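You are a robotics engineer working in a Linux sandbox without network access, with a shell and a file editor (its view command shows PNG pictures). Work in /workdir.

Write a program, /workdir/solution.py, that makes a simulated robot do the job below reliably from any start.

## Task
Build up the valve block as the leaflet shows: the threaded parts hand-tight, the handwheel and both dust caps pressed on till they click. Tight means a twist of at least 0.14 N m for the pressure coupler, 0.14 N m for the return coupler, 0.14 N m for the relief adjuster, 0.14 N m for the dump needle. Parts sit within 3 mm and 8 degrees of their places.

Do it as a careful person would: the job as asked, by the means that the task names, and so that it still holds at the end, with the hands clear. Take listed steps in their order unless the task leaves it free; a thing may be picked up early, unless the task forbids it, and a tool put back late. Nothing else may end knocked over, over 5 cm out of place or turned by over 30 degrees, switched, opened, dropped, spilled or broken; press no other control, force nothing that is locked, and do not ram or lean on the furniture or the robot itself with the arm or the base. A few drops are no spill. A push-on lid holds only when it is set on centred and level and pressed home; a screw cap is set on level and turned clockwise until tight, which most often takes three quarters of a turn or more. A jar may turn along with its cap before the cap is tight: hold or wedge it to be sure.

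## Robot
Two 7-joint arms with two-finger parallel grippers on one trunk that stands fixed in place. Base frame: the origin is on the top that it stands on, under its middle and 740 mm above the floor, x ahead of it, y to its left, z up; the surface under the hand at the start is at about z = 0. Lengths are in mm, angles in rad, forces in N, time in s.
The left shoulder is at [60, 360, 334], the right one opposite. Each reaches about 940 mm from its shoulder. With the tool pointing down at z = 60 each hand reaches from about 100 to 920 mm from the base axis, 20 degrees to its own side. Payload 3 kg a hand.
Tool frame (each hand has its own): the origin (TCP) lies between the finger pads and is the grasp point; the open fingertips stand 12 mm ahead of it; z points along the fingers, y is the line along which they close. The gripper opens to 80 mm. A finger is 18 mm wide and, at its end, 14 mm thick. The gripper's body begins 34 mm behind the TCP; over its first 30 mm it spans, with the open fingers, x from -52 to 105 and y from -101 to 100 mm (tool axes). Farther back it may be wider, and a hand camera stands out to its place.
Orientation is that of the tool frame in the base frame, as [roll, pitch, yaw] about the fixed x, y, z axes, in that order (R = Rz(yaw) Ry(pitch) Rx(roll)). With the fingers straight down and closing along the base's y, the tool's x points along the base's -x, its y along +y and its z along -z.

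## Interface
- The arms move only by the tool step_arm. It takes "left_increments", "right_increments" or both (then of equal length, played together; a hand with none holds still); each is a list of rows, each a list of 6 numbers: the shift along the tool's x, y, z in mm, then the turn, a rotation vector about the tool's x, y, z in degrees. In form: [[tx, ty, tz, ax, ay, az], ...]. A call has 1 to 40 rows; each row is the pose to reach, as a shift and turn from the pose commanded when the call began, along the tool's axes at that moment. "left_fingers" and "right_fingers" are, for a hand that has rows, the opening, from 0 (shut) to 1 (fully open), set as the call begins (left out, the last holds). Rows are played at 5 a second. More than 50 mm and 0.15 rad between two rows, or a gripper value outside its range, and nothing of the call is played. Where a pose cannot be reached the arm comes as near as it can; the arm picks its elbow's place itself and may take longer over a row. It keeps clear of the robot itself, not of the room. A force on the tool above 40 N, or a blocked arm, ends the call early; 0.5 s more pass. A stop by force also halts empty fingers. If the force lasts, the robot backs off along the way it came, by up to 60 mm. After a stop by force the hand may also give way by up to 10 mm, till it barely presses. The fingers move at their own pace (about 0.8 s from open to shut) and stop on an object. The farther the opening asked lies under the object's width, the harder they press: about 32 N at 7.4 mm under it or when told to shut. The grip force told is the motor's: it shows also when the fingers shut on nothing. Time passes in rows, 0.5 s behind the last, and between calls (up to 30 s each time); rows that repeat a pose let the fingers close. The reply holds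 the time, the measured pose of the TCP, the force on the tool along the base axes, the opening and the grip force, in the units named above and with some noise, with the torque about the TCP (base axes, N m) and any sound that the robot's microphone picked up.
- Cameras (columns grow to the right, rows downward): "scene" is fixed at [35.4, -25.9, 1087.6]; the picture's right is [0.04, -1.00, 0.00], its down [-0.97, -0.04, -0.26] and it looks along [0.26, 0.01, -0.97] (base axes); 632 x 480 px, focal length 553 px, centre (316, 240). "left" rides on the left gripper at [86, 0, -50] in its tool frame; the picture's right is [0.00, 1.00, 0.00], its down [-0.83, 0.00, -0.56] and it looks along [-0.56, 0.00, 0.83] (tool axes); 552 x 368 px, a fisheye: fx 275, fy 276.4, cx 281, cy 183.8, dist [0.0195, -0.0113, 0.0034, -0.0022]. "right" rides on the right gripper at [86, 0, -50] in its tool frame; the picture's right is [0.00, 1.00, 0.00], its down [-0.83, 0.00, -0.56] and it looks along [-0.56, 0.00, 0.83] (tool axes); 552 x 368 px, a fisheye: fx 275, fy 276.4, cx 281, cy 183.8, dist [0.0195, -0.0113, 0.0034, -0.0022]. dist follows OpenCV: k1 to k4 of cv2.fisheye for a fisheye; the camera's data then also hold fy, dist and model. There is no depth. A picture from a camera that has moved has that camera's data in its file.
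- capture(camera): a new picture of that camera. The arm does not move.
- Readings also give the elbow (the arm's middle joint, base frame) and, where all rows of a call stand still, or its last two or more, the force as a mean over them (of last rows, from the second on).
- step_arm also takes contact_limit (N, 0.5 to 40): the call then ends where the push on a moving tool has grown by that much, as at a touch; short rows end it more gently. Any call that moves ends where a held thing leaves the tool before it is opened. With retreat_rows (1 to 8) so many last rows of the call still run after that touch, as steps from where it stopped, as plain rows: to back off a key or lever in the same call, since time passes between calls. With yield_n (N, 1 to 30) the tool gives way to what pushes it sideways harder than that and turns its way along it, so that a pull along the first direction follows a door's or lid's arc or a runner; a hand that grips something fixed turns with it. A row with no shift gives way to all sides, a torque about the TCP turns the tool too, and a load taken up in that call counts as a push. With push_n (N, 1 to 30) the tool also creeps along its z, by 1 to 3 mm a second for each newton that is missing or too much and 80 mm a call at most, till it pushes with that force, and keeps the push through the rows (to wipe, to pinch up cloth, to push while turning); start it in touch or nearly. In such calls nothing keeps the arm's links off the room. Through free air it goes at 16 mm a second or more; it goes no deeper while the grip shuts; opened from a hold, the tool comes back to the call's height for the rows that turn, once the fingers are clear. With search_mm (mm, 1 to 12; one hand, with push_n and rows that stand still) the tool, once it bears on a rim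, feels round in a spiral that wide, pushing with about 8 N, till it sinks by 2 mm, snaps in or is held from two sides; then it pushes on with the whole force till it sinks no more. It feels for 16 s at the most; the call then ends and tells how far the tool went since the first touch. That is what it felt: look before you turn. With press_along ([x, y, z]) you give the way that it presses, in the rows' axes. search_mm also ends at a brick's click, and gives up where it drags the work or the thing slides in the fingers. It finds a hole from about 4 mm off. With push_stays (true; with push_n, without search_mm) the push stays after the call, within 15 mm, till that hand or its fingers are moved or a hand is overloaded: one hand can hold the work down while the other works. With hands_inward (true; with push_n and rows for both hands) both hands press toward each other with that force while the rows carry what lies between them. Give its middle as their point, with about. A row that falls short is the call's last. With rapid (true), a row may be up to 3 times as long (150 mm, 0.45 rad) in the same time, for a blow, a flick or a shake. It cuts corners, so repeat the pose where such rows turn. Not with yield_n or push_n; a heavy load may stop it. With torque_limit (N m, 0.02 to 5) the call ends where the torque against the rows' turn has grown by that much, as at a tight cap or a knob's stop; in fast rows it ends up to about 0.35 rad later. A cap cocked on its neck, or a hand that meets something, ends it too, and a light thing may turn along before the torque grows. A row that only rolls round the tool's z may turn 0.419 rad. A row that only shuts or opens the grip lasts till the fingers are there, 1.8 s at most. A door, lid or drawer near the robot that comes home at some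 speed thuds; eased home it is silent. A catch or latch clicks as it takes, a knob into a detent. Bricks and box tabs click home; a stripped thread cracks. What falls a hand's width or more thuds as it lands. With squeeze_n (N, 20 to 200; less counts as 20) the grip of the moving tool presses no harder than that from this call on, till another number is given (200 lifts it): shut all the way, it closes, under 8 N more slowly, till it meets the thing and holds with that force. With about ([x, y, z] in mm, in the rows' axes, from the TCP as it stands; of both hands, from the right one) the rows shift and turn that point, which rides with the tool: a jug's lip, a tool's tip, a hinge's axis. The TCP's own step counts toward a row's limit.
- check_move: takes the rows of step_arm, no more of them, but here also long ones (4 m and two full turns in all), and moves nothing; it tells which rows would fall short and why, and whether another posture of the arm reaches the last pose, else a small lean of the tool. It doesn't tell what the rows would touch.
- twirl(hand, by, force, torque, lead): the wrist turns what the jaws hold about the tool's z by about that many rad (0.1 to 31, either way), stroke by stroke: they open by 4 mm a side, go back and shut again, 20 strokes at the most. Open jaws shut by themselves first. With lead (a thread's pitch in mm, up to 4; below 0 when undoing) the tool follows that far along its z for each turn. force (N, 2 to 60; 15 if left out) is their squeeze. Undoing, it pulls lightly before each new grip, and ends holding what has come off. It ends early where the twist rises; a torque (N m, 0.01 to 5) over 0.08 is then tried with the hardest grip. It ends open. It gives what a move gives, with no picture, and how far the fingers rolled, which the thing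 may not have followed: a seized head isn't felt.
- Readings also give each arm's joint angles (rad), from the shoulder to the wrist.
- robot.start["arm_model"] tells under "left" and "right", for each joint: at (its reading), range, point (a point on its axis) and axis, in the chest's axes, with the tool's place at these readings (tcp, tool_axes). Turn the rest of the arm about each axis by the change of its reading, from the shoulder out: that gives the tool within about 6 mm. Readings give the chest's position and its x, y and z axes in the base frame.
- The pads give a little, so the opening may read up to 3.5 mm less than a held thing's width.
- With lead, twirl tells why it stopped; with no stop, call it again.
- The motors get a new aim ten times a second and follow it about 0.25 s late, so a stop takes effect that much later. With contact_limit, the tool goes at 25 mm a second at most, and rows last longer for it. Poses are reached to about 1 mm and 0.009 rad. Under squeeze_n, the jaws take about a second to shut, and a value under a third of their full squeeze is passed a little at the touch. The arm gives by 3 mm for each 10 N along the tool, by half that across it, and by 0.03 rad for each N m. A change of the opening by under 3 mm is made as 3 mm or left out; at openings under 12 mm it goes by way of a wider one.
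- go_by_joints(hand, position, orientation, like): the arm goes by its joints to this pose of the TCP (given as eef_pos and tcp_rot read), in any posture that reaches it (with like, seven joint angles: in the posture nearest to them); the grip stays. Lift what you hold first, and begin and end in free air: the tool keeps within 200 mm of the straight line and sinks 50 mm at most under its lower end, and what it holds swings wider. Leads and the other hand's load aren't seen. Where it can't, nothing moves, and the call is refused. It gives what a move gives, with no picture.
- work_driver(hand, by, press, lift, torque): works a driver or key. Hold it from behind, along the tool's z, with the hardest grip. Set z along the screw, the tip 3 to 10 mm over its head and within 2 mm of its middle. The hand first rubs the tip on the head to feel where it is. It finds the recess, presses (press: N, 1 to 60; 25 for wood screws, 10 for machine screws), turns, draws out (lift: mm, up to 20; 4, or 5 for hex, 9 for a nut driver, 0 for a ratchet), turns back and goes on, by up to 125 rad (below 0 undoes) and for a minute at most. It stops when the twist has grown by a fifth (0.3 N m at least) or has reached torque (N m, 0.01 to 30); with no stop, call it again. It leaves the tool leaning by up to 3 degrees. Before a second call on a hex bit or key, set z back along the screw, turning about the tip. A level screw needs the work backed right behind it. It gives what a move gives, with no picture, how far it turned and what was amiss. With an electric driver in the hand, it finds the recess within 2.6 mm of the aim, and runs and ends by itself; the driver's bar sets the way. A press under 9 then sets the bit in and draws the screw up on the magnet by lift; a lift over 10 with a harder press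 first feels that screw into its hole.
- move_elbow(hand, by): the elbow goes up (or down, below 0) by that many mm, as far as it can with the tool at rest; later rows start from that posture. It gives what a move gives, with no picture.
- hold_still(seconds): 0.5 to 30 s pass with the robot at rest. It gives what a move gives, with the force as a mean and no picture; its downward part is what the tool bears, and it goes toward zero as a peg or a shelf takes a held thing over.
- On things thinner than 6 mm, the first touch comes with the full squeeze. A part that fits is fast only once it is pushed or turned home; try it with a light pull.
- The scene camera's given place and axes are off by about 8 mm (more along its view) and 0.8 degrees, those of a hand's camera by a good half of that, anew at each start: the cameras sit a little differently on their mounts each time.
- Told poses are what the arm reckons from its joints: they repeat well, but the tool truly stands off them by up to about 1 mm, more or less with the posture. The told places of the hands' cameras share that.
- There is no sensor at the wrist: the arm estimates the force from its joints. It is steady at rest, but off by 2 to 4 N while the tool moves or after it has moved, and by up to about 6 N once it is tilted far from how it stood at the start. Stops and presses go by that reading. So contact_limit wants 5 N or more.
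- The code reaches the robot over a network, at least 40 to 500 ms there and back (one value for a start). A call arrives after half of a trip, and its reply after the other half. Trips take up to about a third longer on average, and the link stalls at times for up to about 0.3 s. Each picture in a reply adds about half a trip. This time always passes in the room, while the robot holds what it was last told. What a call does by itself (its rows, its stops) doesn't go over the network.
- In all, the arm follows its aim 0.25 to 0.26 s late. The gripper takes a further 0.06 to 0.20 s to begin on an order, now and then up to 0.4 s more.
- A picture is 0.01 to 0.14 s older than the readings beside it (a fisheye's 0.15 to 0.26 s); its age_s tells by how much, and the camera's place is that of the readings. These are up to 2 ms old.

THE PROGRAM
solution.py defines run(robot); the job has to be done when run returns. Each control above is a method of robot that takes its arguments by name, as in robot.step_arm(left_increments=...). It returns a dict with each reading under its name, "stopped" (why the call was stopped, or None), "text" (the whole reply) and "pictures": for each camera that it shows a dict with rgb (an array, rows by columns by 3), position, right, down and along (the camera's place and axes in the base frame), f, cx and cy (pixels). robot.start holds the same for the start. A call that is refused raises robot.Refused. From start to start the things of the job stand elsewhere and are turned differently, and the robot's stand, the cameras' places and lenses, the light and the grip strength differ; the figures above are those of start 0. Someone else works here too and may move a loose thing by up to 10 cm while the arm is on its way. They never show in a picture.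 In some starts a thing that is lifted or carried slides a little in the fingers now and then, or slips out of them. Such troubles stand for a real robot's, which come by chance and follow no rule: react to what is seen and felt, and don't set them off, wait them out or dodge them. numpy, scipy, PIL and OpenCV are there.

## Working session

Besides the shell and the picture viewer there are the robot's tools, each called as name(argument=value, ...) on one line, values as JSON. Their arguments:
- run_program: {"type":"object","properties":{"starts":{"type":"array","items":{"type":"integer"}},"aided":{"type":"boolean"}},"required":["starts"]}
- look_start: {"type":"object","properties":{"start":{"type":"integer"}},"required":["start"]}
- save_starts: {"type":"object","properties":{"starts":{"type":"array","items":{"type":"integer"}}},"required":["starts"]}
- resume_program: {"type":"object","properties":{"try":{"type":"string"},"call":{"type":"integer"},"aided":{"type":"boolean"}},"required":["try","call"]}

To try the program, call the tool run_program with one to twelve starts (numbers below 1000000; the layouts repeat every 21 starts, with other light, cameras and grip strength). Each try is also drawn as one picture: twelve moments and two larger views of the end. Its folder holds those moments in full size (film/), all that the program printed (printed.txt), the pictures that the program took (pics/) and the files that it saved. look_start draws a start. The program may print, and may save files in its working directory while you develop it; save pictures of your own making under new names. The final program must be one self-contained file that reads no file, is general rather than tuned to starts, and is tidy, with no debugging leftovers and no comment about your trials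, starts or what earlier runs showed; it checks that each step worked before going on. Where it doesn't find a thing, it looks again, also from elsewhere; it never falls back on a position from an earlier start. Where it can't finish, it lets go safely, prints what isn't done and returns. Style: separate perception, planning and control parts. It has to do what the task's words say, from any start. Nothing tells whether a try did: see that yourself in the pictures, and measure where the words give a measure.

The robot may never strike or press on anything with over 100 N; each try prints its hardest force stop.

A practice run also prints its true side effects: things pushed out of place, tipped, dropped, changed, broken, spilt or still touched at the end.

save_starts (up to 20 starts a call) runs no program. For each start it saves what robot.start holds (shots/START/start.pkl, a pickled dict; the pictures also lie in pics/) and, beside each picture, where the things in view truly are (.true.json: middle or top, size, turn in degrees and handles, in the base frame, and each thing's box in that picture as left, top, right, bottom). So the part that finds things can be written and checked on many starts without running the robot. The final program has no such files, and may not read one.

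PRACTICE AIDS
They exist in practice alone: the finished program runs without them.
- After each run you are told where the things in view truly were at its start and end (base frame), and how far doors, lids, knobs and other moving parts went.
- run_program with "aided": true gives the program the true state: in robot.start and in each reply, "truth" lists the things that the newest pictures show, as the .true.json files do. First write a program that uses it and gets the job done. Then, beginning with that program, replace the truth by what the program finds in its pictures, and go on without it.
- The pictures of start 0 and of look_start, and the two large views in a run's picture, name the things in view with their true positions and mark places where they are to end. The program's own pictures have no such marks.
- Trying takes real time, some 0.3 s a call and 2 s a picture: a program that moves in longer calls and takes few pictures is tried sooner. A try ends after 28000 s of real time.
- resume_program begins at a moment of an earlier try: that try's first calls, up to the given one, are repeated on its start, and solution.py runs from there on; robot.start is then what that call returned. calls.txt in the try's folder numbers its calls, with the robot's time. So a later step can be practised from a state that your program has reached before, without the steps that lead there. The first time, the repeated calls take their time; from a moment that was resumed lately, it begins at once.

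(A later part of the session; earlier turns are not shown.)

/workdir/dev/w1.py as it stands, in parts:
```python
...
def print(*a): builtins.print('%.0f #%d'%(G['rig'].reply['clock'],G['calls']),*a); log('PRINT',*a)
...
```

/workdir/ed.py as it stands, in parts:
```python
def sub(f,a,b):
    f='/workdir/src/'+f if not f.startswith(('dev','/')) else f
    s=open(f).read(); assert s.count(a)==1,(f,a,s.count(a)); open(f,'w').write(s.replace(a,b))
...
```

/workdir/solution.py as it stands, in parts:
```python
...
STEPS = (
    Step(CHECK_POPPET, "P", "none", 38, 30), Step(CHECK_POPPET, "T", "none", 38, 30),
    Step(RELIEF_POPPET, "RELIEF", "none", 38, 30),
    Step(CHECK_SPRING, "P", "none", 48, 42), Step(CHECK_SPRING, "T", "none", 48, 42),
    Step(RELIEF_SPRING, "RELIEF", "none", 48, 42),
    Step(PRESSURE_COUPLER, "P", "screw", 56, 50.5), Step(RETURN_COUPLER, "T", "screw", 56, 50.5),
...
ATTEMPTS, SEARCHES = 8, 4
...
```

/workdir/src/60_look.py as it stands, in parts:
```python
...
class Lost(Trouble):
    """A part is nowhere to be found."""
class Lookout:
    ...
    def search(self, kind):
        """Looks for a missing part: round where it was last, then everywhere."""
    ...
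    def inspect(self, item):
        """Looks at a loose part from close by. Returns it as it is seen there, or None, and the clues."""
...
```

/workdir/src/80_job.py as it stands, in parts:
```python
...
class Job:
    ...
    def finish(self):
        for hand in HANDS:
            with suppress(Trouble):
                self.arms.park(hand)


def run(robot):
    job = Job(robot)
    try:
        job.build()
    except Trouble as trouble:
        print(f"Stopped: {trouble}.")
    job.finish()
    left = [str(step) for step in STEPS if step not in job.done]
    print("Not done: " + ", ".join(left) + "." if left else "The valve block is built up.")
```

```bash
cd /workdir && cat src/50_rig.py src/60_look.py dev/w1.py
```

```text
# ======================================================================================
# Control: the robot's moves and readings
# ======================================================================================

class Slipped(Trouble):
    """The part that was held has left the fingers."""


class Blocked(Trouble):
    """The arm cannot go where it was to go; it stands in free air."""


class Rig:
    """The robot's controls, in terms of poses in the base frame."""

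    def __init__(self, robot):
        self.robot, self.reply, self.sounds = robot, robot.start, ""
        self.chains = {hand: Chain(hand, robot.start) for hand in HANDS}
        self.mounts = {hand: CAMERA for hand in HANDS}
        self.aims = {hand: self.pose(hand) for hand in HANDS}        # rows count from the pose last commanded
        self.passed = {hand: [] for hand in HANDS}
        self.refused = {hand: [] for hand in HANDS}                  # postures that the arms could not go to
        self.barred = []                                             # tool poses that they could not follow a path to
        self.mast = mast_solids()
        self.feet = [solid for chain in self.chains.values() for solid in foot_solids(chain.shoulder)]
        self.guards = [solid for chain in self.chains.values() for solid in guard_solids(chain.shoulder)]

    def outline(self):
        """The parts of the robot that never move out of a camera's way."""
        return self.mast + self.feet + [cylinder(level(*chain.shoulder[:2]), 65, 140, 400) for chain in self.chains.values()]

    def pose(self, hand):
        return Pose(np.array(self.reply[f"{hand}_eef_pos"], float),
                    Rotation.from_euler("xyz", self.reply[f"{hand}_tcp_rot"]).as_matrix())

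    def posture(self, hand):
        return np.array(self.reply[f"{hand}_joint angles"], float)

    def width(self, hand):
        return self.reply[f"{hand}_width"]

    def ask(self, control, **arguments):
        """Call one of the robot's controls, and note what it heard."""
        try:
            reply = getattr(self.robot, control)(**arguments)
        except self.robot.Refused as refusal:
            raise Blocked(f"the robot refused: {refusal}") from None
        self.sounds += str(reply.get("heard", ""))
        return reply

    def order(self, control, **arguments):
        """Give one order. Returns why it was stopped, or an empty text."""
        self.reply = self.ask(control, **arguments)
        stop = self.reply["stopped"] or ""
        if "left the tool" in stop:
            self.aims = {hand: self.pose(hand) for hand in HANDS}
            raise Slipped("the part slipped out of the fingers")
        return stop

    def travel(self, hand, space, posture):
        """Go to a posture by the joints, round whatever is in the way."""
        trouble = Blocked("found no clear way for the arm")
        for margin, stride in ((15, 1.6), (25, 0.6), (6, 0.6)):
            route = space.route(self.posture(hand), posture, margin, self.passed[hand][-12:])
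            try:
                for waypoint in route or ():
                    self._stride(hand, waypoint, stride)
                if route:
                    return
            except Blocked as refusal:
                trouble = refusal
        self.refused[hand].append(posture)
        raise trouble

    def _stride(self, hand, goal, stride):
        self.passed[hand].append(self.posture(hand))
        postures = np.linspace(self.posture(hand), goal, int(np.abs(goal - self.posture(hand)).max() / stride) + 2)
        for before, posture in zip(postures, postures[1:]):
            stop = self._by_joints(hand, posture)
            if stop:
                self.refused[hand].append(goal)
                self._by_joints(hand, before)
                raise Trouble(stop)

    def _by_joints(self, hand, posture):
        tool = self.chains[hand].tool(posture)
        stop = self.order("go_by_joints", hand=hand, position=tool.p.tolist(), like=posture.tolist(),
                          orientation=Rotation.from_matrix(tool.R).as_euler("xyz").tolist())
        self.aims[hand] = self.pose(hand) if stop else tool
        return stop

    def check(self, hand, path):
        """Asks whether the tool can follow these poses from where it stands."""
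        rows = [figures_of(self.aims[hand].inverse() @ pose).tolist() for pose in path]
        if "fall short" in self.ask("check_move", **{f"{hand}_increments": rows})["text"]:
            self.barred.append(path[-1])
            raise Blocked("the hand would fall short of its work")

    def glide(self, hand, goal, pace=15.0, opening=None, **options):
        """Move the tool straight to a pose, by `pace` mm a row. Returns why it stopped short, if it did."""
        start = self.aims[hand]
        whole = figures_of(start.inverse() @ goal)
        count = 1 + int(max(np.linalg.norm(whole[:3]) / pace, np.linalg.norm(whole[3:]) / 8))
        stop = self._rows(hand, np.outer(np.linspace(0, 1, min(count, 40) + 1)[1:], whole), opening, **options)
        share = figures_of(start.inverse() @ self.pose(hand)) @ whole / max(whole @ whole, 1e-6) if stop else 1
        self.aims[hand] = start @ nudged(np.clip(share, 0, 1) * whole)
        return stop

    def lower(self, hand, goal, above, pace, limit):
        """Brings the tool from so far above down to a pose, making up on the way for how it lags behind its aim.

        It stops where it meets a force over the limit. Returns how far above the goal it ends.
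        """
        lag = np.zeros(3)
        for point in (goal.shifted(above + 7 * unit(above)), goal.shifted(above)):
            self.glide(hand, point.shifted(lag), 8)
            lag += np.clip(point.p - self.pose(hand).p, -1, 1)
        self.glide(hand, goal.shifted(lag), pace, contact_limit=limit)
        return (self.pose(hand).p - goal.p) @ unit(above)

    def fingers(self, hand, opening):
        """Open or shut the fingers, with the tool at rest. Returns the opening that they come to."""
        self._rows(hand, np.zeros((1, 6)), opening)
        return self.width(hand)

    def roll_to(self, hand, R):
        """Turn the tool about its own axis till it stands like this."""
        angle = figures_of(Pose(np.zeros(3), self.aims[hand].R.T @ R))[5]
        self._rows(hand, np.outer(np.linspace(0, angle, int(abs(angle) / 23) + 2)[1:], np.eye(6)[5]), None)
        self.aims[hand] = self.aims[hand] @ level(0, 0, 0, angle)

    def twirl(self, hand, angle):
        """Turn what stands between the fingers along its thread, and let go. Returns why it stopped, if it did."""
        start = self.aims[hand]
        stop = self.order("twirl", hand=hand, by=np.radians(angle), force=25, torque=TIGHT, lead=THREAD_PITCH)
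        roll = figures_of(start.inverse() @ self.pose(hand))[5]
        self.aims[hand] = start @ level(0, 0, THREAD_PITCH * roll / 360, roll)
        return stop

    def _rows(self, hand, rows, opening, **options):
        if opening is not None:
            options[f"{hand}_fingers"] = float(np.clip(opening / 80, 0, 1))
        return self.order("step_arm", **{f"{hand}_increments": rows.tolist()}, **options)

    def view(self, hand):
        self.order("hold_still", seconds=0.5)
        picture = self.ask("capture", camera=hand)["pictures"][hand]
        return View(hand, picture, self.pose(hand), self.mounts[hand], self.width(hand))


class Arms:
    """Brings a hand to its work and back; the other arm is parked meanwhile."""

    def __init__(self, rig, plan):
        self.rig, self.plan = rig, plan

    def rise(self, height):
        for hand in HANDS:
            tool = self.rig.pose(hand)
            if tool.p[2] < height:
                self.rig.glide(hand, tool.shifted((height - tool.p[2]) * UP), 25)

    def park(self, hand):
        if np.abs(self.rig.posture(hand) - PARKED).max() > 0.3:
            self.rig.travel(hand, self.plan.airspace(hand, 80, None, self.rig.posture(other(hand))), PARKED)

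    def go(self, reach, held=None):
        self.park(other(reach.hand))
        self.rig.travel(reach.hand, self.plan.airspace(reach.hand, self.rig.width(reach.hand), held), reach.posture)

    @contextmanager
    def at(self, planning, held=None):
        """The hand hovers over its work, and comes back there however the work ends.

        planning() searches for a reach at random; it is asked anew where it finds none, or one that the arm refuses.
        """
        for _ in range(8):
            reach = planning() or planning()
            if not reach:
                raise Blocked("found no room for the hand at its work")
            with suppress(Blocked):
                self.go(reach, held)
                self.rig.check(reach.hand, reach.path[::-1])
                break
        else:
            raise Blocked("found no way for the hand to its work")
        try:
            yield reach
        finally:
            self.rig.glide(reach.hand, reach.hover, 10)


# ======================================================================================
# Control: looking round
# ======================================================================================

class Lost(Trouble):
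    """A part is nowhere to be found."""


class Lookout:
    """Takes the cameras to where they are needed, and keeps what is known of the bench up to date."""

    def __init__(self, arms):
        self.arms, self.rig, self.plan, self.bench = arms, arms.rig, arms.plan, arms.plan.bench
        self.trail = []                      # where parts were last seen or held before they went missing

    def watch(self, points, distance, times, most, hands=HANDS):
        """Views of these points; from farther off where the arms cannot get so near."""
        views = []
        for factor in (1, 1.4, 1.9):
            for reach in self.plan.viewpoints(points, factor * distance, times, most, hands):
                with suppress(Trouble):
                    self.arms.go(reach)
                    if self.rig.width(reach.hand) < 75:
                        self.rig.fingers(reach.hand, 80)
                    views.append(self.rig.view(reach.hand))
            if len(views) >= 2:
                break
        return views

    def clues(self, views, wary=True):
        if not views:
            raise Blocked("cannot bring a camera to where it is needed")
        return [Clues(view, self.bench, self.rig.outline(), wary) for view in views]

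    def find_fixtures(self):
        """Finds the block and the leaflet, and calibrates the cameras on the block and the boards."""
        bench, views = self.bench, []
        for _ in range(3):
            bench.leaflet = None
            views += self.watch(grid(range(150, 701, 50), range(-500, 501, 50), (40,)), 520, 2, 4)
            bench.block = find_block(views)
            if bench.block:
                calibrate(views, bench, self.rig.mounts)
                bench.leaflet = find_leaflet(views, bench.block)
            if bench.leaflet:
                holes = np.array([hole.pose.p + 2 * UP for hole in bench.holes()])
                close = [view for hand, side in zip(HANDS, (1, -1))
                         for view in self.watch(holes[side * (holes[:, 1] - bench.block.p[1]) > -100], 180, 4, 6, [hand])]
                if calibrate(views + close, bench, self.rig.mounts) > 0.7:
                    bench.leaflet = find_leaflet(views + close, bench.block) or bench.leaflet
                    return close
        raise Trouble("cannot find the valve block and its leaflet")

    def places(self, low, high, spacing):
        """Points just over the bench, between these corners, where a part could be."""
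        first, last = self.bench.block.p + WORK_AREA
        low, high = np.maximum(low, first), np.minimum(high, last)
        points = grid(*(np.arange(a + (b - a) % spacing / 2, b, spacing) for a, b in zip(low[:2], high[:2])), (0,))
        points[:, 2] = self.bench.floor(points) + 12
        return points[distance_to(self.rig.outline() + self.bench.stand(), points) > 10]

    def survey(self, views=()):
        """Finds all loose parts afresh."""
        low, high = self.bench.block.p + WORK_AREA
        clues = self.clues([*views, *self.watch(self.places(low, high, 40), 270, 2, 20)])
        self.bench.loose.clear()
        review(clues, self.bench)
        discover(clues, self.bench, low, high)

    def search(self, kind):
        """Looks for a missing part: round where it was last, then everywhere."""
        for spot, radius in [(spot, 120) for spot in self.trail[:-3:-1]] + [(spot, 240) for spot in self.trail[-1:]]:
            clues = self.clues(self.watch(self.places(spot - radius, spot + radius, 30), 230, 3, radius // 24))
            review(clues, self.bench)
            discover(clues, self.bench, spot - radius, spot + radius)
            if any(item.kind is kind for item in self.bench.loose):
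                return
        self.survey()

    def inspect(self, item):
        """Looks at a loose part from close by. Returns it as it is seen there, or None, and the clues."""
        points = self.places(item.centre - 45, item.centre + 45, 30)
        top = np.r_[item.centre[:2], item.top + 1]
        clues = self.clues(self.watch(np.r_[points, [top] * 5], 160, 2, 2))
        self.bench.loose.remove(item)
        review(clues, self.bench)
        unclaimed = deepcopy(clues)
        discover(clues, self.bench, item.centre - 30, item.centre + 30)
        there = [seen for seen in self.bench.loose if seen.kind is item.kind and np.linalg.norm(seen.centre - item.centre) < 25]
        return (there[-1] if there else None), unclaimed

    def locate(self, kind):
        """A loose part of this kind, just seen from close by, and the clues that show it."""
        searches = 0
        while True:
            known = [item for item in self.bench.loose if item.kind is kind]
            if known:
                best = max(known, key=lambda item: item.match)
                item, clues = self.inspect(best)
                if item:
                    return item, clues
                self.trail.append(best.centre)
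            if searches == SEARCHES:
                raise Lost(f"cannot find the {kind.name}")
            if all(item.kind is not kind for item in self.bench.loose):
                self.search(kind)
                searches += 1

    def lose(self, item):
        """Notes that a loose part has left its place."""
        self.bench.loose.remove(item)
        self.trail.append(item.centre)

    def confirm(self, hand, item, clues):
        """A part that is about to be picked, as these clues and a last view from the hand over it show it."""
        last, = self.clues([self.rig.view(hand)], clues[0].wary)
        for known in self.bench.loose + self.bench.fitted:
            if known is not item:
                last.claim(known)
        seen = refit([last], item)
        if seen.match < 0 or (seen.match > CLEAR_MATCH and np.linalg.norm(seen.centre - item.centre) > 3.5):
            self.lose(item)
            raise Trouble(f"the {item.kind.name} is no longer where it was")
        return refit(clues + [last], item)

    def examine(self, item):
        """Finds out how a part stands that is known to be on its port. Returns the clues that show it."""
        points = item.centre + grid((-15, 15), (-15, 15), (item.kind.height / 2,))
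        clues = self.clues(self.watch(points, 150, 2, 2), False)
        item.pose = fit_part(clues, item, SLIDE, ((2, 4), (0.8, 1), (0.4, 1))).pose
        return clues


# ---- dev logging wrapper ----
import pickle,time,traceback,resource,builtins
np.set_printoptions(precision=1,suppress=True,linewidth=200)
BYNAME={k.name:k for k in KINDS}
LOGF=open('log.txt','w'); META=[]; G={'calls':0,'tag':'','truth':[]}
def log(*a): builtins.print('%7.1f #%d'%(G['rig'].reply['clock'],G['calls']),*a,file=LOGF,flush=True)
def print(*a): builtins.print('%.0f #%d'%(G['rig'].reply['clock'],G['calls']),*a); log('PRINT',*a)
def near_truth(item):
    T=[t for t in G['truth'] or [] if t['name']==item.kind.name]
    return min(T,key=lambda t:np.linalg.norm(item.centre-t['centre'])) if T else None
def desc(i,R=np.eye(3)):
    if i is None: return 'None'
    t=near_truth(i); s=f"{i.kind.name} c{i.centre} tilt{i.tilt:.1f} m{i.match:.2f} s{i.support:.0f}"
    return s+(f" ERR{(i.centre-t['centre'])@R} ttilt{t.get('tilt')}" if t else '')
def wrap(cls,name,after=None,before=None):
    f=getattr(cls,name)
    def g(self,*a,**k):
        old=G['tag']; G['tag']=old+'/'+name; b=before(self,*a,**k) if before else None
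        try: r=f(self,*a,**k)
        finally: G['tag']=old
        if after: after(self,r,b,*a,**k)
        return r
    setattr(cls,name,g)
_order=Rig.order
def order(self,control,**k):
    G['rig']=self; G['calls']+=1; h=k.get('hand') or ('left' if 'left_increments' in k else 'right')
    try: s=_order(self,control,**k)
    except Trouble as e:
        G['calls']-=isinstance(e,Blocked); log('  !!',control,h,e,self.pose(h).p,self.posture(h).round(2).tolist(),np.round(k.get('like',0),2).tolist()); raise
    r=self.reply
    if control!='hold_still' and (control!='go_by_joints' or s or r.get('heard')):
        T=self.pose(h); log('   ',control,h,T.p,'yaw%.0f'%np.degrees(np.arctan2(T.R[1,0],T.R[0,0])),'w',self.width(h),'F',r[h+'_contact_force'],'M',r[h+'_moment'],{x:r[x] for x in r if x in('heard','fingers rolled','strokes')} or '',s.replace('the force on the tool changed by as much as was asked; the commanded pose now lies on the row\'s line, as far along as the tool got','contact')[:120],'OUT OF REACH' if 'out of reach' in r['text'] else '')
    return s
Rig.order=order
def view(self,hand):
    self.order("hold_still",seconds=0.5); r=self.robot.capture(camera=hand); G['calls']+=1; G['truth']=r.get('truth')
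    v=View(hand,r['pictures'][hand],self.pose(hand),self.mounts[hand],self.width(hand)); B=G['job'].bench; ld=G['job'].fitter.load
    P=lambda p:p and (p.p,p.R); I=lambda i:(i.kind.name,P(i.pose))
    META.append(dict(call=G['calls'],hand=hand,tag=G['tag'],tool=P(v.tool),mount=P(self.mounts[hand]),width=self.width(hand),truth=G['truth'],block=P(B.block),leaflet=P(B.leaflet),loose=[I(i) for i in B.loose],fitted=[I(i) for i in B.fitted],load=ld and I(ld.part),step=G.get('step')))
    return v
Rig.view=view
wrap(Lookout,'find_fixtures',lambda s,r,b:log('block',s.bench.block.p,'leaflet',s.bench.leaflet.p))
wrap(Lookout,'survey',lambda s,r,b,*a:log('survey missing',[k.name for k in s.bench.missing()],[(i.kind.name,i.centre.round().tolist(),round(i.tilt),round(float(i.match),2)) for i in s.bench.loose]))
wrap(Lookout,'search',lambda s,r,b,k:log('searched',k.name,[desc(i) for i in s.bench.loose if i.kind is k]))
wrap(Lookout,'inspect',lambda s,r,b,i:log('inspect',desc(r[0])))
wrap(Lookout,'examine',lambda s,r,b,i:log('examined',desc(i)))
wrap(Lookout,'confirm',lambda s,r,b,h,i,c:log('confirm',desc(r,s.rig.pose(h).R)))
def _check(s,hand,path):
    try: _chk(s,hand,path)
    except Blocked: log('CHECK SHORT',hand,path[-1].p,path[-1].z,G['text'][-260:]); raise
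_chk=Rig.check; Rig.check=_check
_ask=Rig.ask
def ask(s,c,**k):
    if s.reply['clock']>LIMIT: raise TimeoutError('dev limit')
    r=_ask(s,c,**k); G['text']=r['text']; G['calls']+=c=='check_move'; return r
Rig.ask=ask; LIMIT=3000
def _tr(s,t,b,item,*a): log('plan',t and (t.hand,'pitch %.0f>%.0f'%(angle_between(t.goal.z,-UP),angle_between(t.onward.goal.z,-UP)),'w%.1f o%.1f cost %.1f %.1f tot %.1f'%(t.grasp.width,t.grasp.opening,t.grasp.cost,t.onward.cost,t.cost),'to',t.onward.goal.p.round().tolist()),'cpu %.0f'%time.process_time())
wrap(Planner,'transfer',_tr); wrap(Fitter,'pick')
for n in ('insert','set_down','screw'): wrap(Fitter,n,None,lambda s,*a,n=n:log(n))
def _gauged(s,r,b,st):
    t=None
    if G['truth'] is not None:
        h=min(HANDS,key=lambda h:np.linalg.norm(s.rig.pose(h).p-s.bench.block.p)); s.rig.view(h); t=near_truth(Item(st.kind,s.bench.seat(st,st.home)))
    log('GAUGE',st,r and round(r,1),'home',st.home,'true',t and (t['foot_top_z'],t['tilt'],np.round(t['centre']-s.bench.seat(st,0).p,1)[:2].tolist()))
wrap(Fitter,'gauge',_gauged,lambda s,st:log('gauge'))
_drift=block_drift
def block_drift(v,B):
    d=_drift(v,B); ld=G['job'].fitter.load; it=Item(ld.part.kind,v.tool@ld.part.pose)
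    log('HELD',ld.hand,desc(it,v.tool.R),'pitch %.0f'%angle_between(v.tool.z,-UP),'drift',d@v.tool.R,'yaw %.0f'%np.degrees(np.arctan2(v.tool.R[1,0],v.tool.R[0,0]))); return d
wrap(Rig,'lower',lambda s,r,b,h,goal,*a:log('LOWERED short %.1f'%r,'miss',(s.pose(h).p-goal.p)@goal.R))
_travel=Rig.travel
def travel(s,h,sp,q):
    try: _travel(s,h,sp,q)
    except Blocked as e: log('BLOCKED',h,e,s.posture(h).round(2).tolist(),q.round(2).tolist()); raise
Rig.travel=travel
def _step(s,st): G['step']=STEPS.index(st); log('=====',st)
wrap(Job,'bring',None,_step); wrap(Job,'fasten',None,_step)
_init=Job.__init__
def init(self,robot): _init(self,robot); G['job']=self; G['rig']=self.rig
Job.__init__=init
_run=run
def run(robot):
    try: _run(robot)
    finally:
        pickle.dump(META,open('meta.pkl','wb')); print('cpu %.0f mem %d'%(time.process_time(),resource.getrusage(0).ru_maxrss/1000))
```

```bash
cd /workdir && cat src/40_kin.py; cat t7.py
```

```text
# ======================================================================================
# Planning: the robot's body
# ======================================================================================

def rod(start, end, radius, count):
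    """A row of spheres, each as x, y, z, radius."""
    return np.c_[np.linspace(start, end, count), np.full(count, radius)]


LINK_A = (0, 0, 0, 82.5, -82.5, 0, 88)       # modified Denavit-Hartenberg figures of an arm
LINK_D = (0, 0, 316, 0, 384, 0, 0)
LINK_TWIST = (0, -90, 90, 90, -90, 90, 90)
JOINT_SIGN = {"left": (-1, 1, -1, -1, -1, -1, -1), "right": (1, 1, 1, -1, 1, -1, 1)}
JOINT_ZERO = (0, 0, 0, 0, 0, np.pi, 0)
TOOL_LENGTH = 207.0
LINK_SPHERES = (
    np.r_[rod((0, -75, 0), (0, -30, 0), 58, 2), rod((0, -15, -65), (0, 0, -170), 58, 3)],
    np.r_[rod((0, 0, 30), (0, 0, 75), 58, 2), rod((0, -65, 15), (0, -170, 0), 58, 3)],
    np.r_[rod((0, 0, -110), (30, 10, -50), 58, 2), rod((82, 20, 0), (82, 60, 0), 55, 2)],
    np.r_[rod((0, 0, 20), (0, 0, 60), 55, 2), rod((-50, 50, 10), (-82, 95, 0), 58, 2)],
    np.r_[rod((0, 0, -230), (0, 35, -185), 56, 2), rod((0, 75, -145), (0, 95, -55), 36, 4),
          rod((0, 45, 0), (0, 80, 0), 52, 2)],
    np.r_[[(0, 0, 0, 50)], rod((85, -10, 0), (85, 38, 0), 48, 2)],
    rod((0, 0, 45), (0, 0, 72), 47, 2),
)
HAND_SPHERES = np.r_[
    rod((0, -86, -50), (0, 86, -50), 17, 11), rod((0, -80, -68), (0, 80, -68), 24, 8),
    rod((0, -78, -88), (0, 78, -88), 25, 7), rod((-38, 0, -57), (-38, 0, -74), 19, 2),
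    rod((0, -65, -130), (0, 65, -130), 28, 2), rod((35, 0, -92), (72, 0, -74), 9, 4),
    rod((93, -7, -62), (93, 7, -62), 20, 2)]
FINGER_SPHERES = np.r_[grid((-5, 0, 5), (4, 10), (8, 2), (4,)), grid((-3, 3), (7,), (-5,), (7,)),
                       [(0, 14, -14, 10), (0, 18, -27, 11)]]
FINGERTIP = 12.0
PAD_X, PAD_Z = (-8.5, 8.5), (-5.0, 11.0)     # where the pads bear, in the tool frame
CAMERA = Pose(np.array([86.0, 0.0, -50.0]), turn("y", -34) @ turn("z", 90))
ARM_MARGIN, HAND_MARGIN = 8.0, 3.0
OWN_BODY_MARGIN = 22.0                       # the arms refuse to come much nearer to each other,
FOLD_LIMIT = 3.11                            # and to fold a twisted forearm farther against the upper arm
BOUNDS = [box(level(0, 0), low, high) for low, high in (       # the bench, and how far the arms may swing out
    ((-2000, -2000, -900), (2000, 2000, 0)), ((-2000, -2000, 0), (-450, 2000, 2000)),
    ((-2000, -2000, 0), (2000, -1000, 2000)), ((-2000, 1000, 0), (2000, 2000, 2000)))]


def gripper_spheres(width):
    """The hand and its fingers at this opening, in the tool frame."""
    finger = FINGER_SPHERES + (0, width / 2, 0, 0)
    return np.r_[HAND_SPHERES + (0, 0, 0, HAND_MARGIN), finger, finger * (1, -1, 1, 1)]


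class Chain:
    """Kinematics of one arm, for many postures at once."""

    def __init__(self, hand, start):
        model = start["arm_model"][hand]
        self.sign = np.array(JOINT_SIGN[hand])
        self.low, self.high = np.array(model["range"]).T
        self.shoulder = np.array(model["point"][0]) + start["chest position"]
        self.twists = [turn("x", twist) for twist in LINK_TWIST]
        self.tool_turn = np.eye(3)
        self.tool_turn = self.frames([model["at"]])[1][0, 7].T @ nearest_rotation(np.array(model["tool_axes"]).T)

    def frames(self, postures):
        """Origins and axes of the seven links and of the tool."""
        angles = np.asarray(postures, float) * self.sign + JOINT_ZERO
        count = len(angles)
        origins, axes = np.empty((count, 8, 3)), np.empty((count, 8, 3, 3))
        p, R = np.tile(self.shoulder, (count, 1)), np.tile(np.eye(3), (count, 1, 1))
        for j in range(7):
            R = (R.reshape(-1, 3) @ self.twists[j]).reshape(-1, 3, 3)
            p = p + LINK_A[j] * R[..., 0] + LINK_D[j] * R[..., 2]
            c, s = np.cos(angles[:, j, None]), np.sin(angles[:, j, None])
            R = np.stack([c * R[..., 0] + s * R[..., 1], c * R[..., 1] - s * R[..., 0], R[..., 2]], -1)
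            origins[:, j], axes[:, j] = p, R
        origins[:, 7], axes[:, 7] = p + TOOL_LENGTH * R[..., 2], R @ self.tool_turn
        return origins, axes

    def tool(self, posture):
        origins, axes = self.frames([posture])
        return Pose(origins[0, 7], axes[0, 7])

    def spheres(self, postures, tool_spheres):
        """Centres (per posture), radii and link numbers of the spheres that cover arm and tool."""
        origins, axes = self.frames(postures)
        groups = [s + (0, 0, 0, ARM_MARGIN) for s in LINK_SPHERES] + [tool_spheres]
        centres = [origins[:, j, None] + s[:, :3] @ axes[:, j].transpose(0, 2, 1) for j, s in enumerate(groups)]
        links = np.concatenate([np.full(len(s), j) for j, s in enumerate(groups)])
        return np.concatenate(centres, 1), np.concatenate(groups)[:, 3], links

    def room(self, postures):
        """How far the joint nearest to its end is from it."""
        return np.minimum(postures - self.low, self.high - postures).min(-1)

    def solve(self, p, R, seeds, steps=40, centring=0.3):
        """Postures near the seeds that bring the tool to these poses, and which of them do."""
        q = np.array(seeds, float)
        low, high = self.low + 0.03, self.high - 0.03
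        for step in range(steps):
            origins, axes = self.frames(q)
            miss = np.c_[(p - origins[:, 7]) / 300,
                         Rotation.from_matrix(R @ axes[:, 7].transpose(0, 2, 1)).as_rotvec()]
            pivots = axes[:, :7, :, 2] * self.sign[:, None]
            jacobian = np.concatenate([np.cross(pivots, origins[:, 7:] - origins[:, :7]) / 300, pivots], 2)
            urge = np.clip(low + 0.5 - q, 0, None) - np.clip(q - high + 0.5, 0, None)
            urge *= centring * (step < steps - 6)
            free = np.ones_like(q)
            for _ in range(2):
                jt = jacobian * free[..., None]
                j = jt.transpose(0, 2, 1)
                pull = np.linalg.solve(j @ jt + 1e-3 * np.eye(6), miss[..., None] - j @ urge[..., None])
                change = urge * free + (jt @ pull)[..., 0]
                free *= ~(((q <= low) & (change < 0)) | ((q >= high) & (change > 0)))
            change *= np.minimum(1, 0.5 / (np.abs(change).max(1, keepdims=True) + 1e-9))
            q = np.clip(q + change, low, high)
        return q, np.linalg.norm(miss, axis=1) < 0.003

    def raised(self, postures, heights):
        """Postures like these, with the tool about so much higher."""
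        origins, axes = self.frames(postures)
        return self.solve(origins[:, 7] + np.outer(heights, UP), axes[:, 7], postures, 4)[0]

    def seeds(self, points):
        """Random postures that face these points roughly, elbow up."""
        towards = np.asarray(points) - self.shoulder
        count = len(towards)
        q = RANDOM.uniform((-0.7, -0.3, -0.7, 1.8, -2.6, -0.2, -3.3), (0.7, 0.8, 0.7, 2.9, 2.6, 1.3, 1.8), (count, 7))
        q[:, 0] += self.sign[0] * np.arctan2(towards[:, 1], towards[:, 0])
        q[:, 4] *= RANDOM.choice([0.2, 1.0], count)
        return np.clip(q, self.low + 0.1, self.high - 0.1)


def foot_solids(shoulder):
    """The fixed foot of an arm."""
    foot = level(shoulder[0], shoulder[1])
    return [cylinder(foot, 73, 0, 45), cylinder(foot, 66, 0, 90), cylinder(foot, 59, 0, 145),
            box(foot, (-155, -97, 0), (25, 97, 16), 25), box(foot, (-145, -76, 0), (10, 76, 80), 25),
            box(foot, (-105, -62, 0), (0, 62, 120), 25)]


def guard_solids(shoulder):
    """The room round an arm's foot that the robot keeps its hands out of."""
    foot = level(shoulder[0], shoulder[1])
    return [box(foot, (-165, -100, 40), (100, 100, 90), 100), box(foot, (-127, -82, 90), (82, 82, 142), 82),
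            cylinder(foot, 82, 142, 167)]


def mast_solids():
    """The camera mast between the arms."""
    foot = level(0, 0)
    return [cylinder(foot, 53, 0, 50), cylinder(foot, 45, 0, 68), cylinder(foot, 32, 0, 95),
            box(foot, (-110, -29, 91), (76, 29, 113), 6), cylinder(Pose(np.array([4.0, 0, 110]), turn("y", -13)), 20, 0, 900)]


class Space:
    """Where one arm may be: clear of the solids, the guards, the other arm and itself."""

    def __init__(self, chain, tool_spheres, solids, guards, other_arm):
        self.chain, self.tool_spheres, self.other_arm = chain, tool_spheres, other_arm
        self.solids, self.guards = BOUNDS + solids, guards

    def tightness(self, p, R):
        """What it costs that the tool comes near to things along each of these paths; infinite where it would touch.

        At need the hand may use up most of its margin, and dip into a guard, whose bounds are known only roughly.
        """
        centres = p[:, :, None] + self.tool_spheres[:, :3] @ R.swapaxes(2, 3)
        radii, body = self.tool_spheres[:, 3], len(HAND_SPHERES)
        gaps = self._gaps(self.solids, centres, radii).min(1)
        used = -gaps[:, :body].min(1)
        dip = -self._gaps(self.guards, centres[:, :, :body], radii[:body]).min((1, 2))
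        cost = 0.15 * (np.clip(1 - gaps / 9, 0, 1) ** 2).sum(1) + (used > 0) * (2 + 2 * used) + 0.35 * np.clip(dip + 6, 0, 13)
        return np.where((used < HAND_MARGIN - 0.5) & (gaps[:, body:].min(1) > 0) & (dip < 7), cost, np.inf)

    def clearance(self, postures, tool=True):
        """The smallest gap in each posture; without `tool`, its gaps to the solids are left out."""
        centres, radii, links = self.chain.spheres(postures, self.tool_spheres)
        outer, wrist, inner = links >= 2, links >= 4, links <= 1
        checked = outer & (tool | (links < 7))
        forearm = np.flatnonzero(links == 4)[:5]
        other, other_radii = self.other_arm
        fold = postures[:, 3] - 0.3 * np.sin(postures[:, 4])
        return np.min([
            400 * (FOLD_LIMIT - fold),
            self._gaps(self.solids + self.guards, centres[:, checked], radii[checked]).min(1),
            self._between(centres[:, wrist], radii[wrist], centres[:, inner], radii[inner] + 12),
            self._between(centres[:, links == 7], radii[links == 7], centres[:, forearm], radii[forearm] - 20),
            self._between(centres[:, outer], radii[outer], other[None], other_radii + OWN_BODY_MARGIN)], 0)

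    @staticmethod
    def _gaps(solids, centres, radii):
        """Gaps between these spheres and the solids; those over 40 mm count as 40."""
        flat, radii = centres.reshape(-1, 3), np.broadcast_to(radii, centres.shape[:-1]).ravel()
        gaps, (x, y, z) = np.full(len(flat), 40.0), np.ascontiguousarray(flat.T)
        for solid in solids:
            extent, middle = np.abs(solid.pose.R) @ solid.half + 40, solid.pose.p
            near = np.flatnonzero(np.abs(z - middle[2]) - radii < extent[2])
            near = near[(np.abs(x[near] - middle[0]) - radii[near] < extent[0])
                        & (np.abs(y[near] - middle[1]) - radii[near] < extent[1])]
            if len(near):
                gaps[near] = np.minimum(gaps[near], distance_to([solid], flat[near]) - radii[near])
        return gaps.reshape(centres.shape[:-1])

    @staticmethod
    def _between(a, a_radii, b, b_radii):
        squares = (a * a).sum(-1)[:, :, None] + (b * b).sum(-1)[:, None] - 2 * a @ b.transpose(0, 2, 1)
        return (np.sqrt(np.maximum(squares, 0)) - a_radii[:, None] - b_radii).min((1, 2))

    def _waypoints(self, ends, count, spread):
        """Random postures between two others, with the tool higher; a third of them with the elbow up."""
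        chain, along = self.chain, np.clip(RANDOM.uniform(-0.3, 1.3, (count, 1)), 0, 1)
        shares = np.c_[1 - along, along]
        postures = shares @ ends + RANDOM.normal(0, spread, (count, 7)) * RANDOM.random((count, 1))
        postures = chain.raised(postures, RANDOM.uniform(0, 500 * spread, count))
        postures[::3, :4] = chain.seeds(shares[::3] @ chain.frames(ends)[0][:, 7])[:, :4]
        postures = np.r_[postures, chain.raised(np.tile(ends, (3, 1)), np.repeat((40, 90, 160), 2))]
        return np.clip(postures, chain.low + 0.06, chain.high - 0.06)

    def route(self, start, goal, margin, hints=()):
        """Postures from start to goal with straight, clear joint moves between them, or None."""
        ends = np.array([start, goal])
        end_gaps = np.minimum(self.clearance(ends) - 1, margin)

        def needed(postures):
            away = np.abs(postures[:, None] - ends).max(-1)
            return np.minimum((end_gaps + 40 * away).min(1), margin)

        def clear(a, b):
            postures = np.linspace(a, b, int(np.abs(b - a).max() / 0.035) + 2)
            return (self.clearance(postures) >= needed(postures)).all()

        if clear(start, goal):
            return [goal]
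        for count, spread in ((60, 0.2), (150, 0.35), (400, 0.7)):
            nodes = np.vstack([self._waypoints(ends, count, spread), *hints])
            nodes = np.r_[ends, nodes[self.clearance(nodes) >= needed(nodes)]]
            cost = np.linalg.norm((nodes[:, None] - nodes) * (1, 1.3, 1, 1, 0.6, 0.6, 0.4), axis=2) + 0.2
            for end, share in product((0, 1), (0.5, 0.25, 0.75, 0.12, 0.38, 0.62)):
                linked = np.flatnonzero(cost[end])
                between = ends[end] + share * (nodes[linked] - ends[end])
                barred = linked[self.clearance(between) < needed(between)]
                cost[end, barred] = cost[barred, end] = 0
            checked = set()
            for _ in range(120):
                before = dijkstra(cost, indices=0, return_predecessors=True)[1]
                if before[1] < 0:
                    break
                path = [1]
                while path[0] != 0:
                    path.insert(0, before[path[0]])
                for a, b in zip(path, path[1:]):
                    if (a, b) not in checked and not clear(nodes[a], nodes[b]):
                        cost[a, b] = cost[b, a] = 0
                        break
                    checked.add((a, b))
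                else:
                    return list(nodes[path[1:]])
        return None


from lib import *
exec(open('src/50_rig.py').read()); exec(open('dev/d1.py').read())
class Fake:
    start=START
def setup(l):
    rig=Rig(Fake); rig.reply=dict(START)
    for h in HANDS: rig.reply[h+'_joint angles']=PARKED
    bench=true_bench(L[l]); return rig,bench,Planner(rig,bench)
def chain(plan,step,item,always=False):
    bench=plan.bench; out=[]; t=time.time(); loud=always
    for k in range(4):
        r=plan.transfer(item,plan.seat_targets(step)); final=r is not None
        r=r or plan.restaging(item)
        if r is None: out.append('NONE'); loud=True; break
        pick,g=r,r.grasp; held=Item(item.kind,pick.goal.inverse()@g.part.pose); pl=r.onward
        if pl is None: out.append('flaky'); loud=True; continue
        out.append(f"[{pick.hand} {angle_between(pick.goal.z,-UP):.0f}>{angle_between(pl.goal.z,-UP):.0f} c{g.cost:.1f} {pick.cost:.1f} {pl.cost:.1f} tcp{held.pose.inverse().p.round()} len{bearing(item.kind,held.pose)[1]} to{(pl.goal@held.pose).p.round()}]")
        loud|=g.cost>1.9 or pick.cost>4 or pl.cost>4 or not final or item.tilt>5
        if final: break
        bench.loose.remove(item); item=Item(item.kind,pl.goal@held.pose); item.pose.p[2]-=1; bench.loose.append(item)
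    bench.loose.remove(item); t=time.time()-t
    return (' '.join(out)+f' {t:.1f}s') if loud or t>4 else None
if __name__=='__main__':
  for l in map(int,sys.argv[1:]):
    rig,bench,plan=setup(l)
    for step in STEPS:
        item=[i for i in bench.loose if i.kind is step.kind][0]
        if item.tilt:
            f=Item(item.kind,Pose(item.centre,np.eye(3))@level(0,0,0,180)@Pose(-item.centre,np.eye(3))@item.pose); bench.loose.remove(item); bench.loose.append(f)
            print(l,step,item.centre,'flipped',chain(plan,step,f)); bench.loose.append(item)
        s=chain(plan,step,item)
        if s: print(l,step,item.centre,round(item.tilt),s,flush=True)
        new=Item(step.kind,bench.seat(step,step.home)); bench.fitted.append(new)
        if step.fastening=='screw':
            try: plan.turning(step) or print(l,"no room to turn",step)
            except Trouble as e: print(l,e)
        if plan.touching(step) is None: print(l,'no touch',step)
```

```bash
cd /workdir && cat ed.py && python - <<'E'
from ed import sub, between
sub('60_look.py','''        searches = 0
        while True:
            known = [item for item in self.bench.loose if item.kind is kind]
            if known:
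                best = max(known, key=lambda item: item.match)
                item, clues = self.inspect(best)
                if item:
                    return item, clues
                self.trail.append(best.centre)
            if searches == SEARCHES:
                raise Lost(f"cannot find the {kind.name}")
            if all(item.kind is not kind for item in self.bench.loose):
                self.search(kind)
                searches += 1
''','''        for searches in range(SEARCHES + 1):
            if searches:
                self.search(kind)
            for _ in range(3):
                best = max((item for item in self.bench.loose if item.kind is kind), key=lambda item: item.match, default=None)
                if best:
                    item, clues = self.inspect(best)
                    if item:
                        return item, clues
                    self.trail.append(best.centre)
        raise Lost(f"cannot find the {kind.name}")
''')
sub('80_job.py','''        print(f"Stopped: {trouble}.")
    job.finish()
    left = [str(step) for step in STEPS if step not in job.done]
    print("Not done: " + ", ".join(left) + "." if left else "The valve block is built up.")
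''','''        print(f"Stopped: {trouble}.")
    finally:
        job.finish()
        left = [str(step) for step in STEPS if step not in job.done]
        print("Not done: " + ", ".join(left) + "." if left else "The valve block is built up.")
''')
E
cat src/*.py dev/w1.py > solution.py; (OMP_NUM_THREADS=1 timeout 280 python t7.py 9 16 & OMP_NUM_THREADS=1 timeout 280 python t7.py 10 19; wait) 2>&1 | cut -c1-260
```

```text
def sub(f,a,b):
    f='/workdir/src/'+f if not f.startswith(('dev','/')) else f
    s=open(f).read(); assert s.count(a)==1,(f,a,s.count(a)); open(f,'w').write(s.replace(a,b))
def between(f,a,z,b):
    f='/workdir/src/'+f if not f.startswith(('dev','/')) else f
    s=open(f).read(); assert s.count(a)==1,(f,a,s.count(a)); i=s.index(a); j=s.index(z,i+len(a)) if z else len(s); open(f,'w').write(s[:i]+b+s[j:])
10 check poppet at T [77. 35. 21.] 0 [right 35>35 c2.3 5.1 1.5 tcp[ 0.  0. 36.] len19 to[ 318. -216.   38.]] 0.7s
9 pressure coupler at P [ 126. -234.   33.] 0 [left 15>15 c1.0 5.3 1.2 tcp[ 0. -0. 46.] len16 to[ 268. -194.   56.]] 1.9s
9 return coupler at T [ 105. -606.   28.] 0 [right 25>25 c2.3 5.8 2.0 tcp[ 0. -0. 39.] len10 to[ 268. -266.   56.]] 2.2s
10 relief poppet at RELIEF [ 459. -130.    7.] flipped NONE 1.8s
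10 relief poppet at RELIEF [ 459. -130.    7.] 98 [right 0>0 c1.2 10.8 2.4 tcp[-10.  -0.  41.] len9 to[ 501. -450.   11.]] [right 15>83 c0.3 3.8 1.4 tcp[-10.  -0.  37.] len15 to[ 262. -144.   38.]] 6.0s
9 relief adjuster at RELIEF [ 274. -669.   19.] 0 [right 25>25 c1.7 4.8 2.5 tcp[ 0. -0. 34.] len16 to[ 212. -194.   56.]] 2.9s
10 relief spring at RELIEF [ 359. -229.   26.] 0 [left 0>0 c0.8 4.4 1.4 tcp[ 0.  0. 30.] len13 to[ 262. -144.   48.]] 2.4s
9 dump needle at DUMP [  50. -580.   28.] 0 [right 35>35 c3.0 7.2 2.9 tcp[ 0.  0. 35.] len10 to[ 212. -266.   47.]] 8.4s
9 dump handwheel at DUMP [ 133. -168.    9.] 0 [left 15>15 c1.0 7.1 2.1 tcp[-0.  0. 15.] len13 to[ 212. -266.   88.]] 8.0s
9 pressure dust cap at P [ 206. -618.    9.] 0 [right 25>25 c1.7 4.5 1.5 tcp[-0.  0. 15.] len15 to[ 268. -194.  113.]] 1.8s
9 return dust cap at T [ 413. -535.   12.] 0 [right 25>25 c1.7 4.5 1.9 tcp[ 0. -0. 17.] len18 to[ 268. -266.   92.]] 2.0s
10 return coupler at T [ 419. -186.   13.] flipped [right 15>15 c0.9 5.0 2.5 tcp[-1.  0. 18.] len15 to[ 507. -443.   17.]] [right 15>82 c0.6 3.3 0.7 tcp[-4. -0. 49.] len16 to[ 318. -216.   56.]] 11.9s
10 return coupler at T [ 419. -186.   13.] 97 [right 15>15 c0.6 4.5 2.2 tcp[-4.  0. 49.] len14 to[ 508. -450.   17.]] [right 15>82 c0.6 3.6 0.7 tcp[-4. -0. 49.] len16 to[ 318. -216.   56.]] 10.2s
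16 return coupler at T [ 313. -495.   28.] 0 [right 15>15 c2.0 4.3 0.8 tcp[-0.  0. 39.] len9 to[ 318. -116.   56.]] 0.6s
16 dump needle at DUMP [ 174. -271.   28.] 0 [left 15>15 c2.0 6.5 1.5 tcp[ 0.  0. 30.] len13 to[ 262. -116.   47.]] 2.2s
16 dump handwheel at DUMP [292. 403.   9.] 0 [left 25>25 c1.7 4.6 1.2 tcp[ 0.  0. 15.] len14 to[ 262. -116.   88.]] 1.4s
10 dump handwheel at DUMP [212. 236.   9.] 0 [right 25>25 c1.7 5.6 1.9 tcp[ 0. -0. 15.] len14 to[ 262. -216.   88.]] 5.7s
16 pressure dust cap at P [ 184. -352.    9.] 0 [right 45>45 c9.3 21.5 0.9 tcp[ 2. -2. 27.] len5 to[318. -44. 113.]] 2.5s
10 pressure dust cap at P [ 166. -529.    9.] 0 [right 25>25 c1.7 5.3 0.7 tcp[-0. -0. 15.] len15 to[ 318. -144.  113.]] 2.8s
16 return dust cap at T [ 200. -435.   12.] 0 [right 35>35 c2.3 5.4 0.8 tcp[ 0.  0. 17.] len19 to[ 318. -116.   92.]] 2.4s
19 check spring at P [263. 222.  16.] 0 [right 0>0 c0.0 4.1 2.8 tcp[ 0.  0. 26.] len16 to[ 318. -144.   52.]] 2.4s
19 check spring at T [183. 133.  16.] 0 [right 0>0 c0.8 4.5 2.5 tcp[ 0.  0. 30.] len13 to[ 318. -216.   48.]] 2.7s
19 return coupler at T [ 398. -592.   28.] 0 [right 0>0 c1.0 4.3 2.6 tcp[ 0.  0. 39.] len9 to[ 318. -216.   56.]] 0.3s
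19 relief adjuster at RELIEF [ 294. -314.   16.] flipped [left 0>0 c0.4 5.9 2.4 tcp[ 0.  0. 22.] len18 to[498. 155.  17.]] [right 15>75 c0.2 3.2 1.1 tcp[-0.  0. 34.] len13 to[ 262. -144.   56.]] 10.7s
19 relief adjuster at RELIEF [ 294. -314.   16.] 90 [right 15>75 c0.7 5.9 1.2 tcp[-0.  0. 22.] len18 to[ 262. -144.   56.]] 3.8s
19 dump needle at DUMP [ 124. -157.   28.] 0 [left 0>0 c1.0 4.2 1.6 tcp[ 0.  0. 30.] len13 to[ 262. -216.   47.]] 0.5s
19 pressure dust cap at P [ 181. -247.    9.] 0 [left 0>0 c4.8 9.9 1.1 tcp[-2. -3. 23.] len6 to[ 318. -144.  113.]] 3.2s
```

```bash
cd /workdir && grep -n "snap" runs/018_start*/log.txt | cut -c1-250; grep -n -A12 "pressure dust cap at P" runs/018_start3/log.txt | tail -5 | cut -c1-200
```

```text
runs/018_start0/log.txt:499: 1558.7 #746     step_arm left [ 262.9 -116.4  115.9] yaw60 w 0.0 F [0.4, -0.8, 3.6] M [0.21, 0.15, -0.1] {'heard': 'snap'} stopped in row 24 (left hand): contact 
runs/018_start3/log.txt:497: 1578.8 #717     step_arm left [ 262.1 -216.6  115.8] yaw60 w 0.0 F [-5.2, 11.8, 26.7] M [0.11, -0.07, 0.13] {'heard': 'snap'}  
runs/018_start3/log.txt:579: 1704.1 #799     step_arm left [ 318.2 -144.7  140.2] yaw90 w 0.0 F [-1.1, 0.7, -0.8] M [-0.01, -0.12, -0.01] {'heard': 'snap'} stopped in row 23 (left hand): contact 
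--
719: 8975.0 #5458 PRINT pressure dust cap at P: cannot find the pressure dust cap
720: 8975.0 #5458 PRINT Stopped: gave up on the pressure dust cap at P.
721: 8988.2 #5460 PRINT Not done: pressure dust cap at P, return dust cap at T.
722- 8988.2 #5460 PRINT cpu 804 mem 456
```

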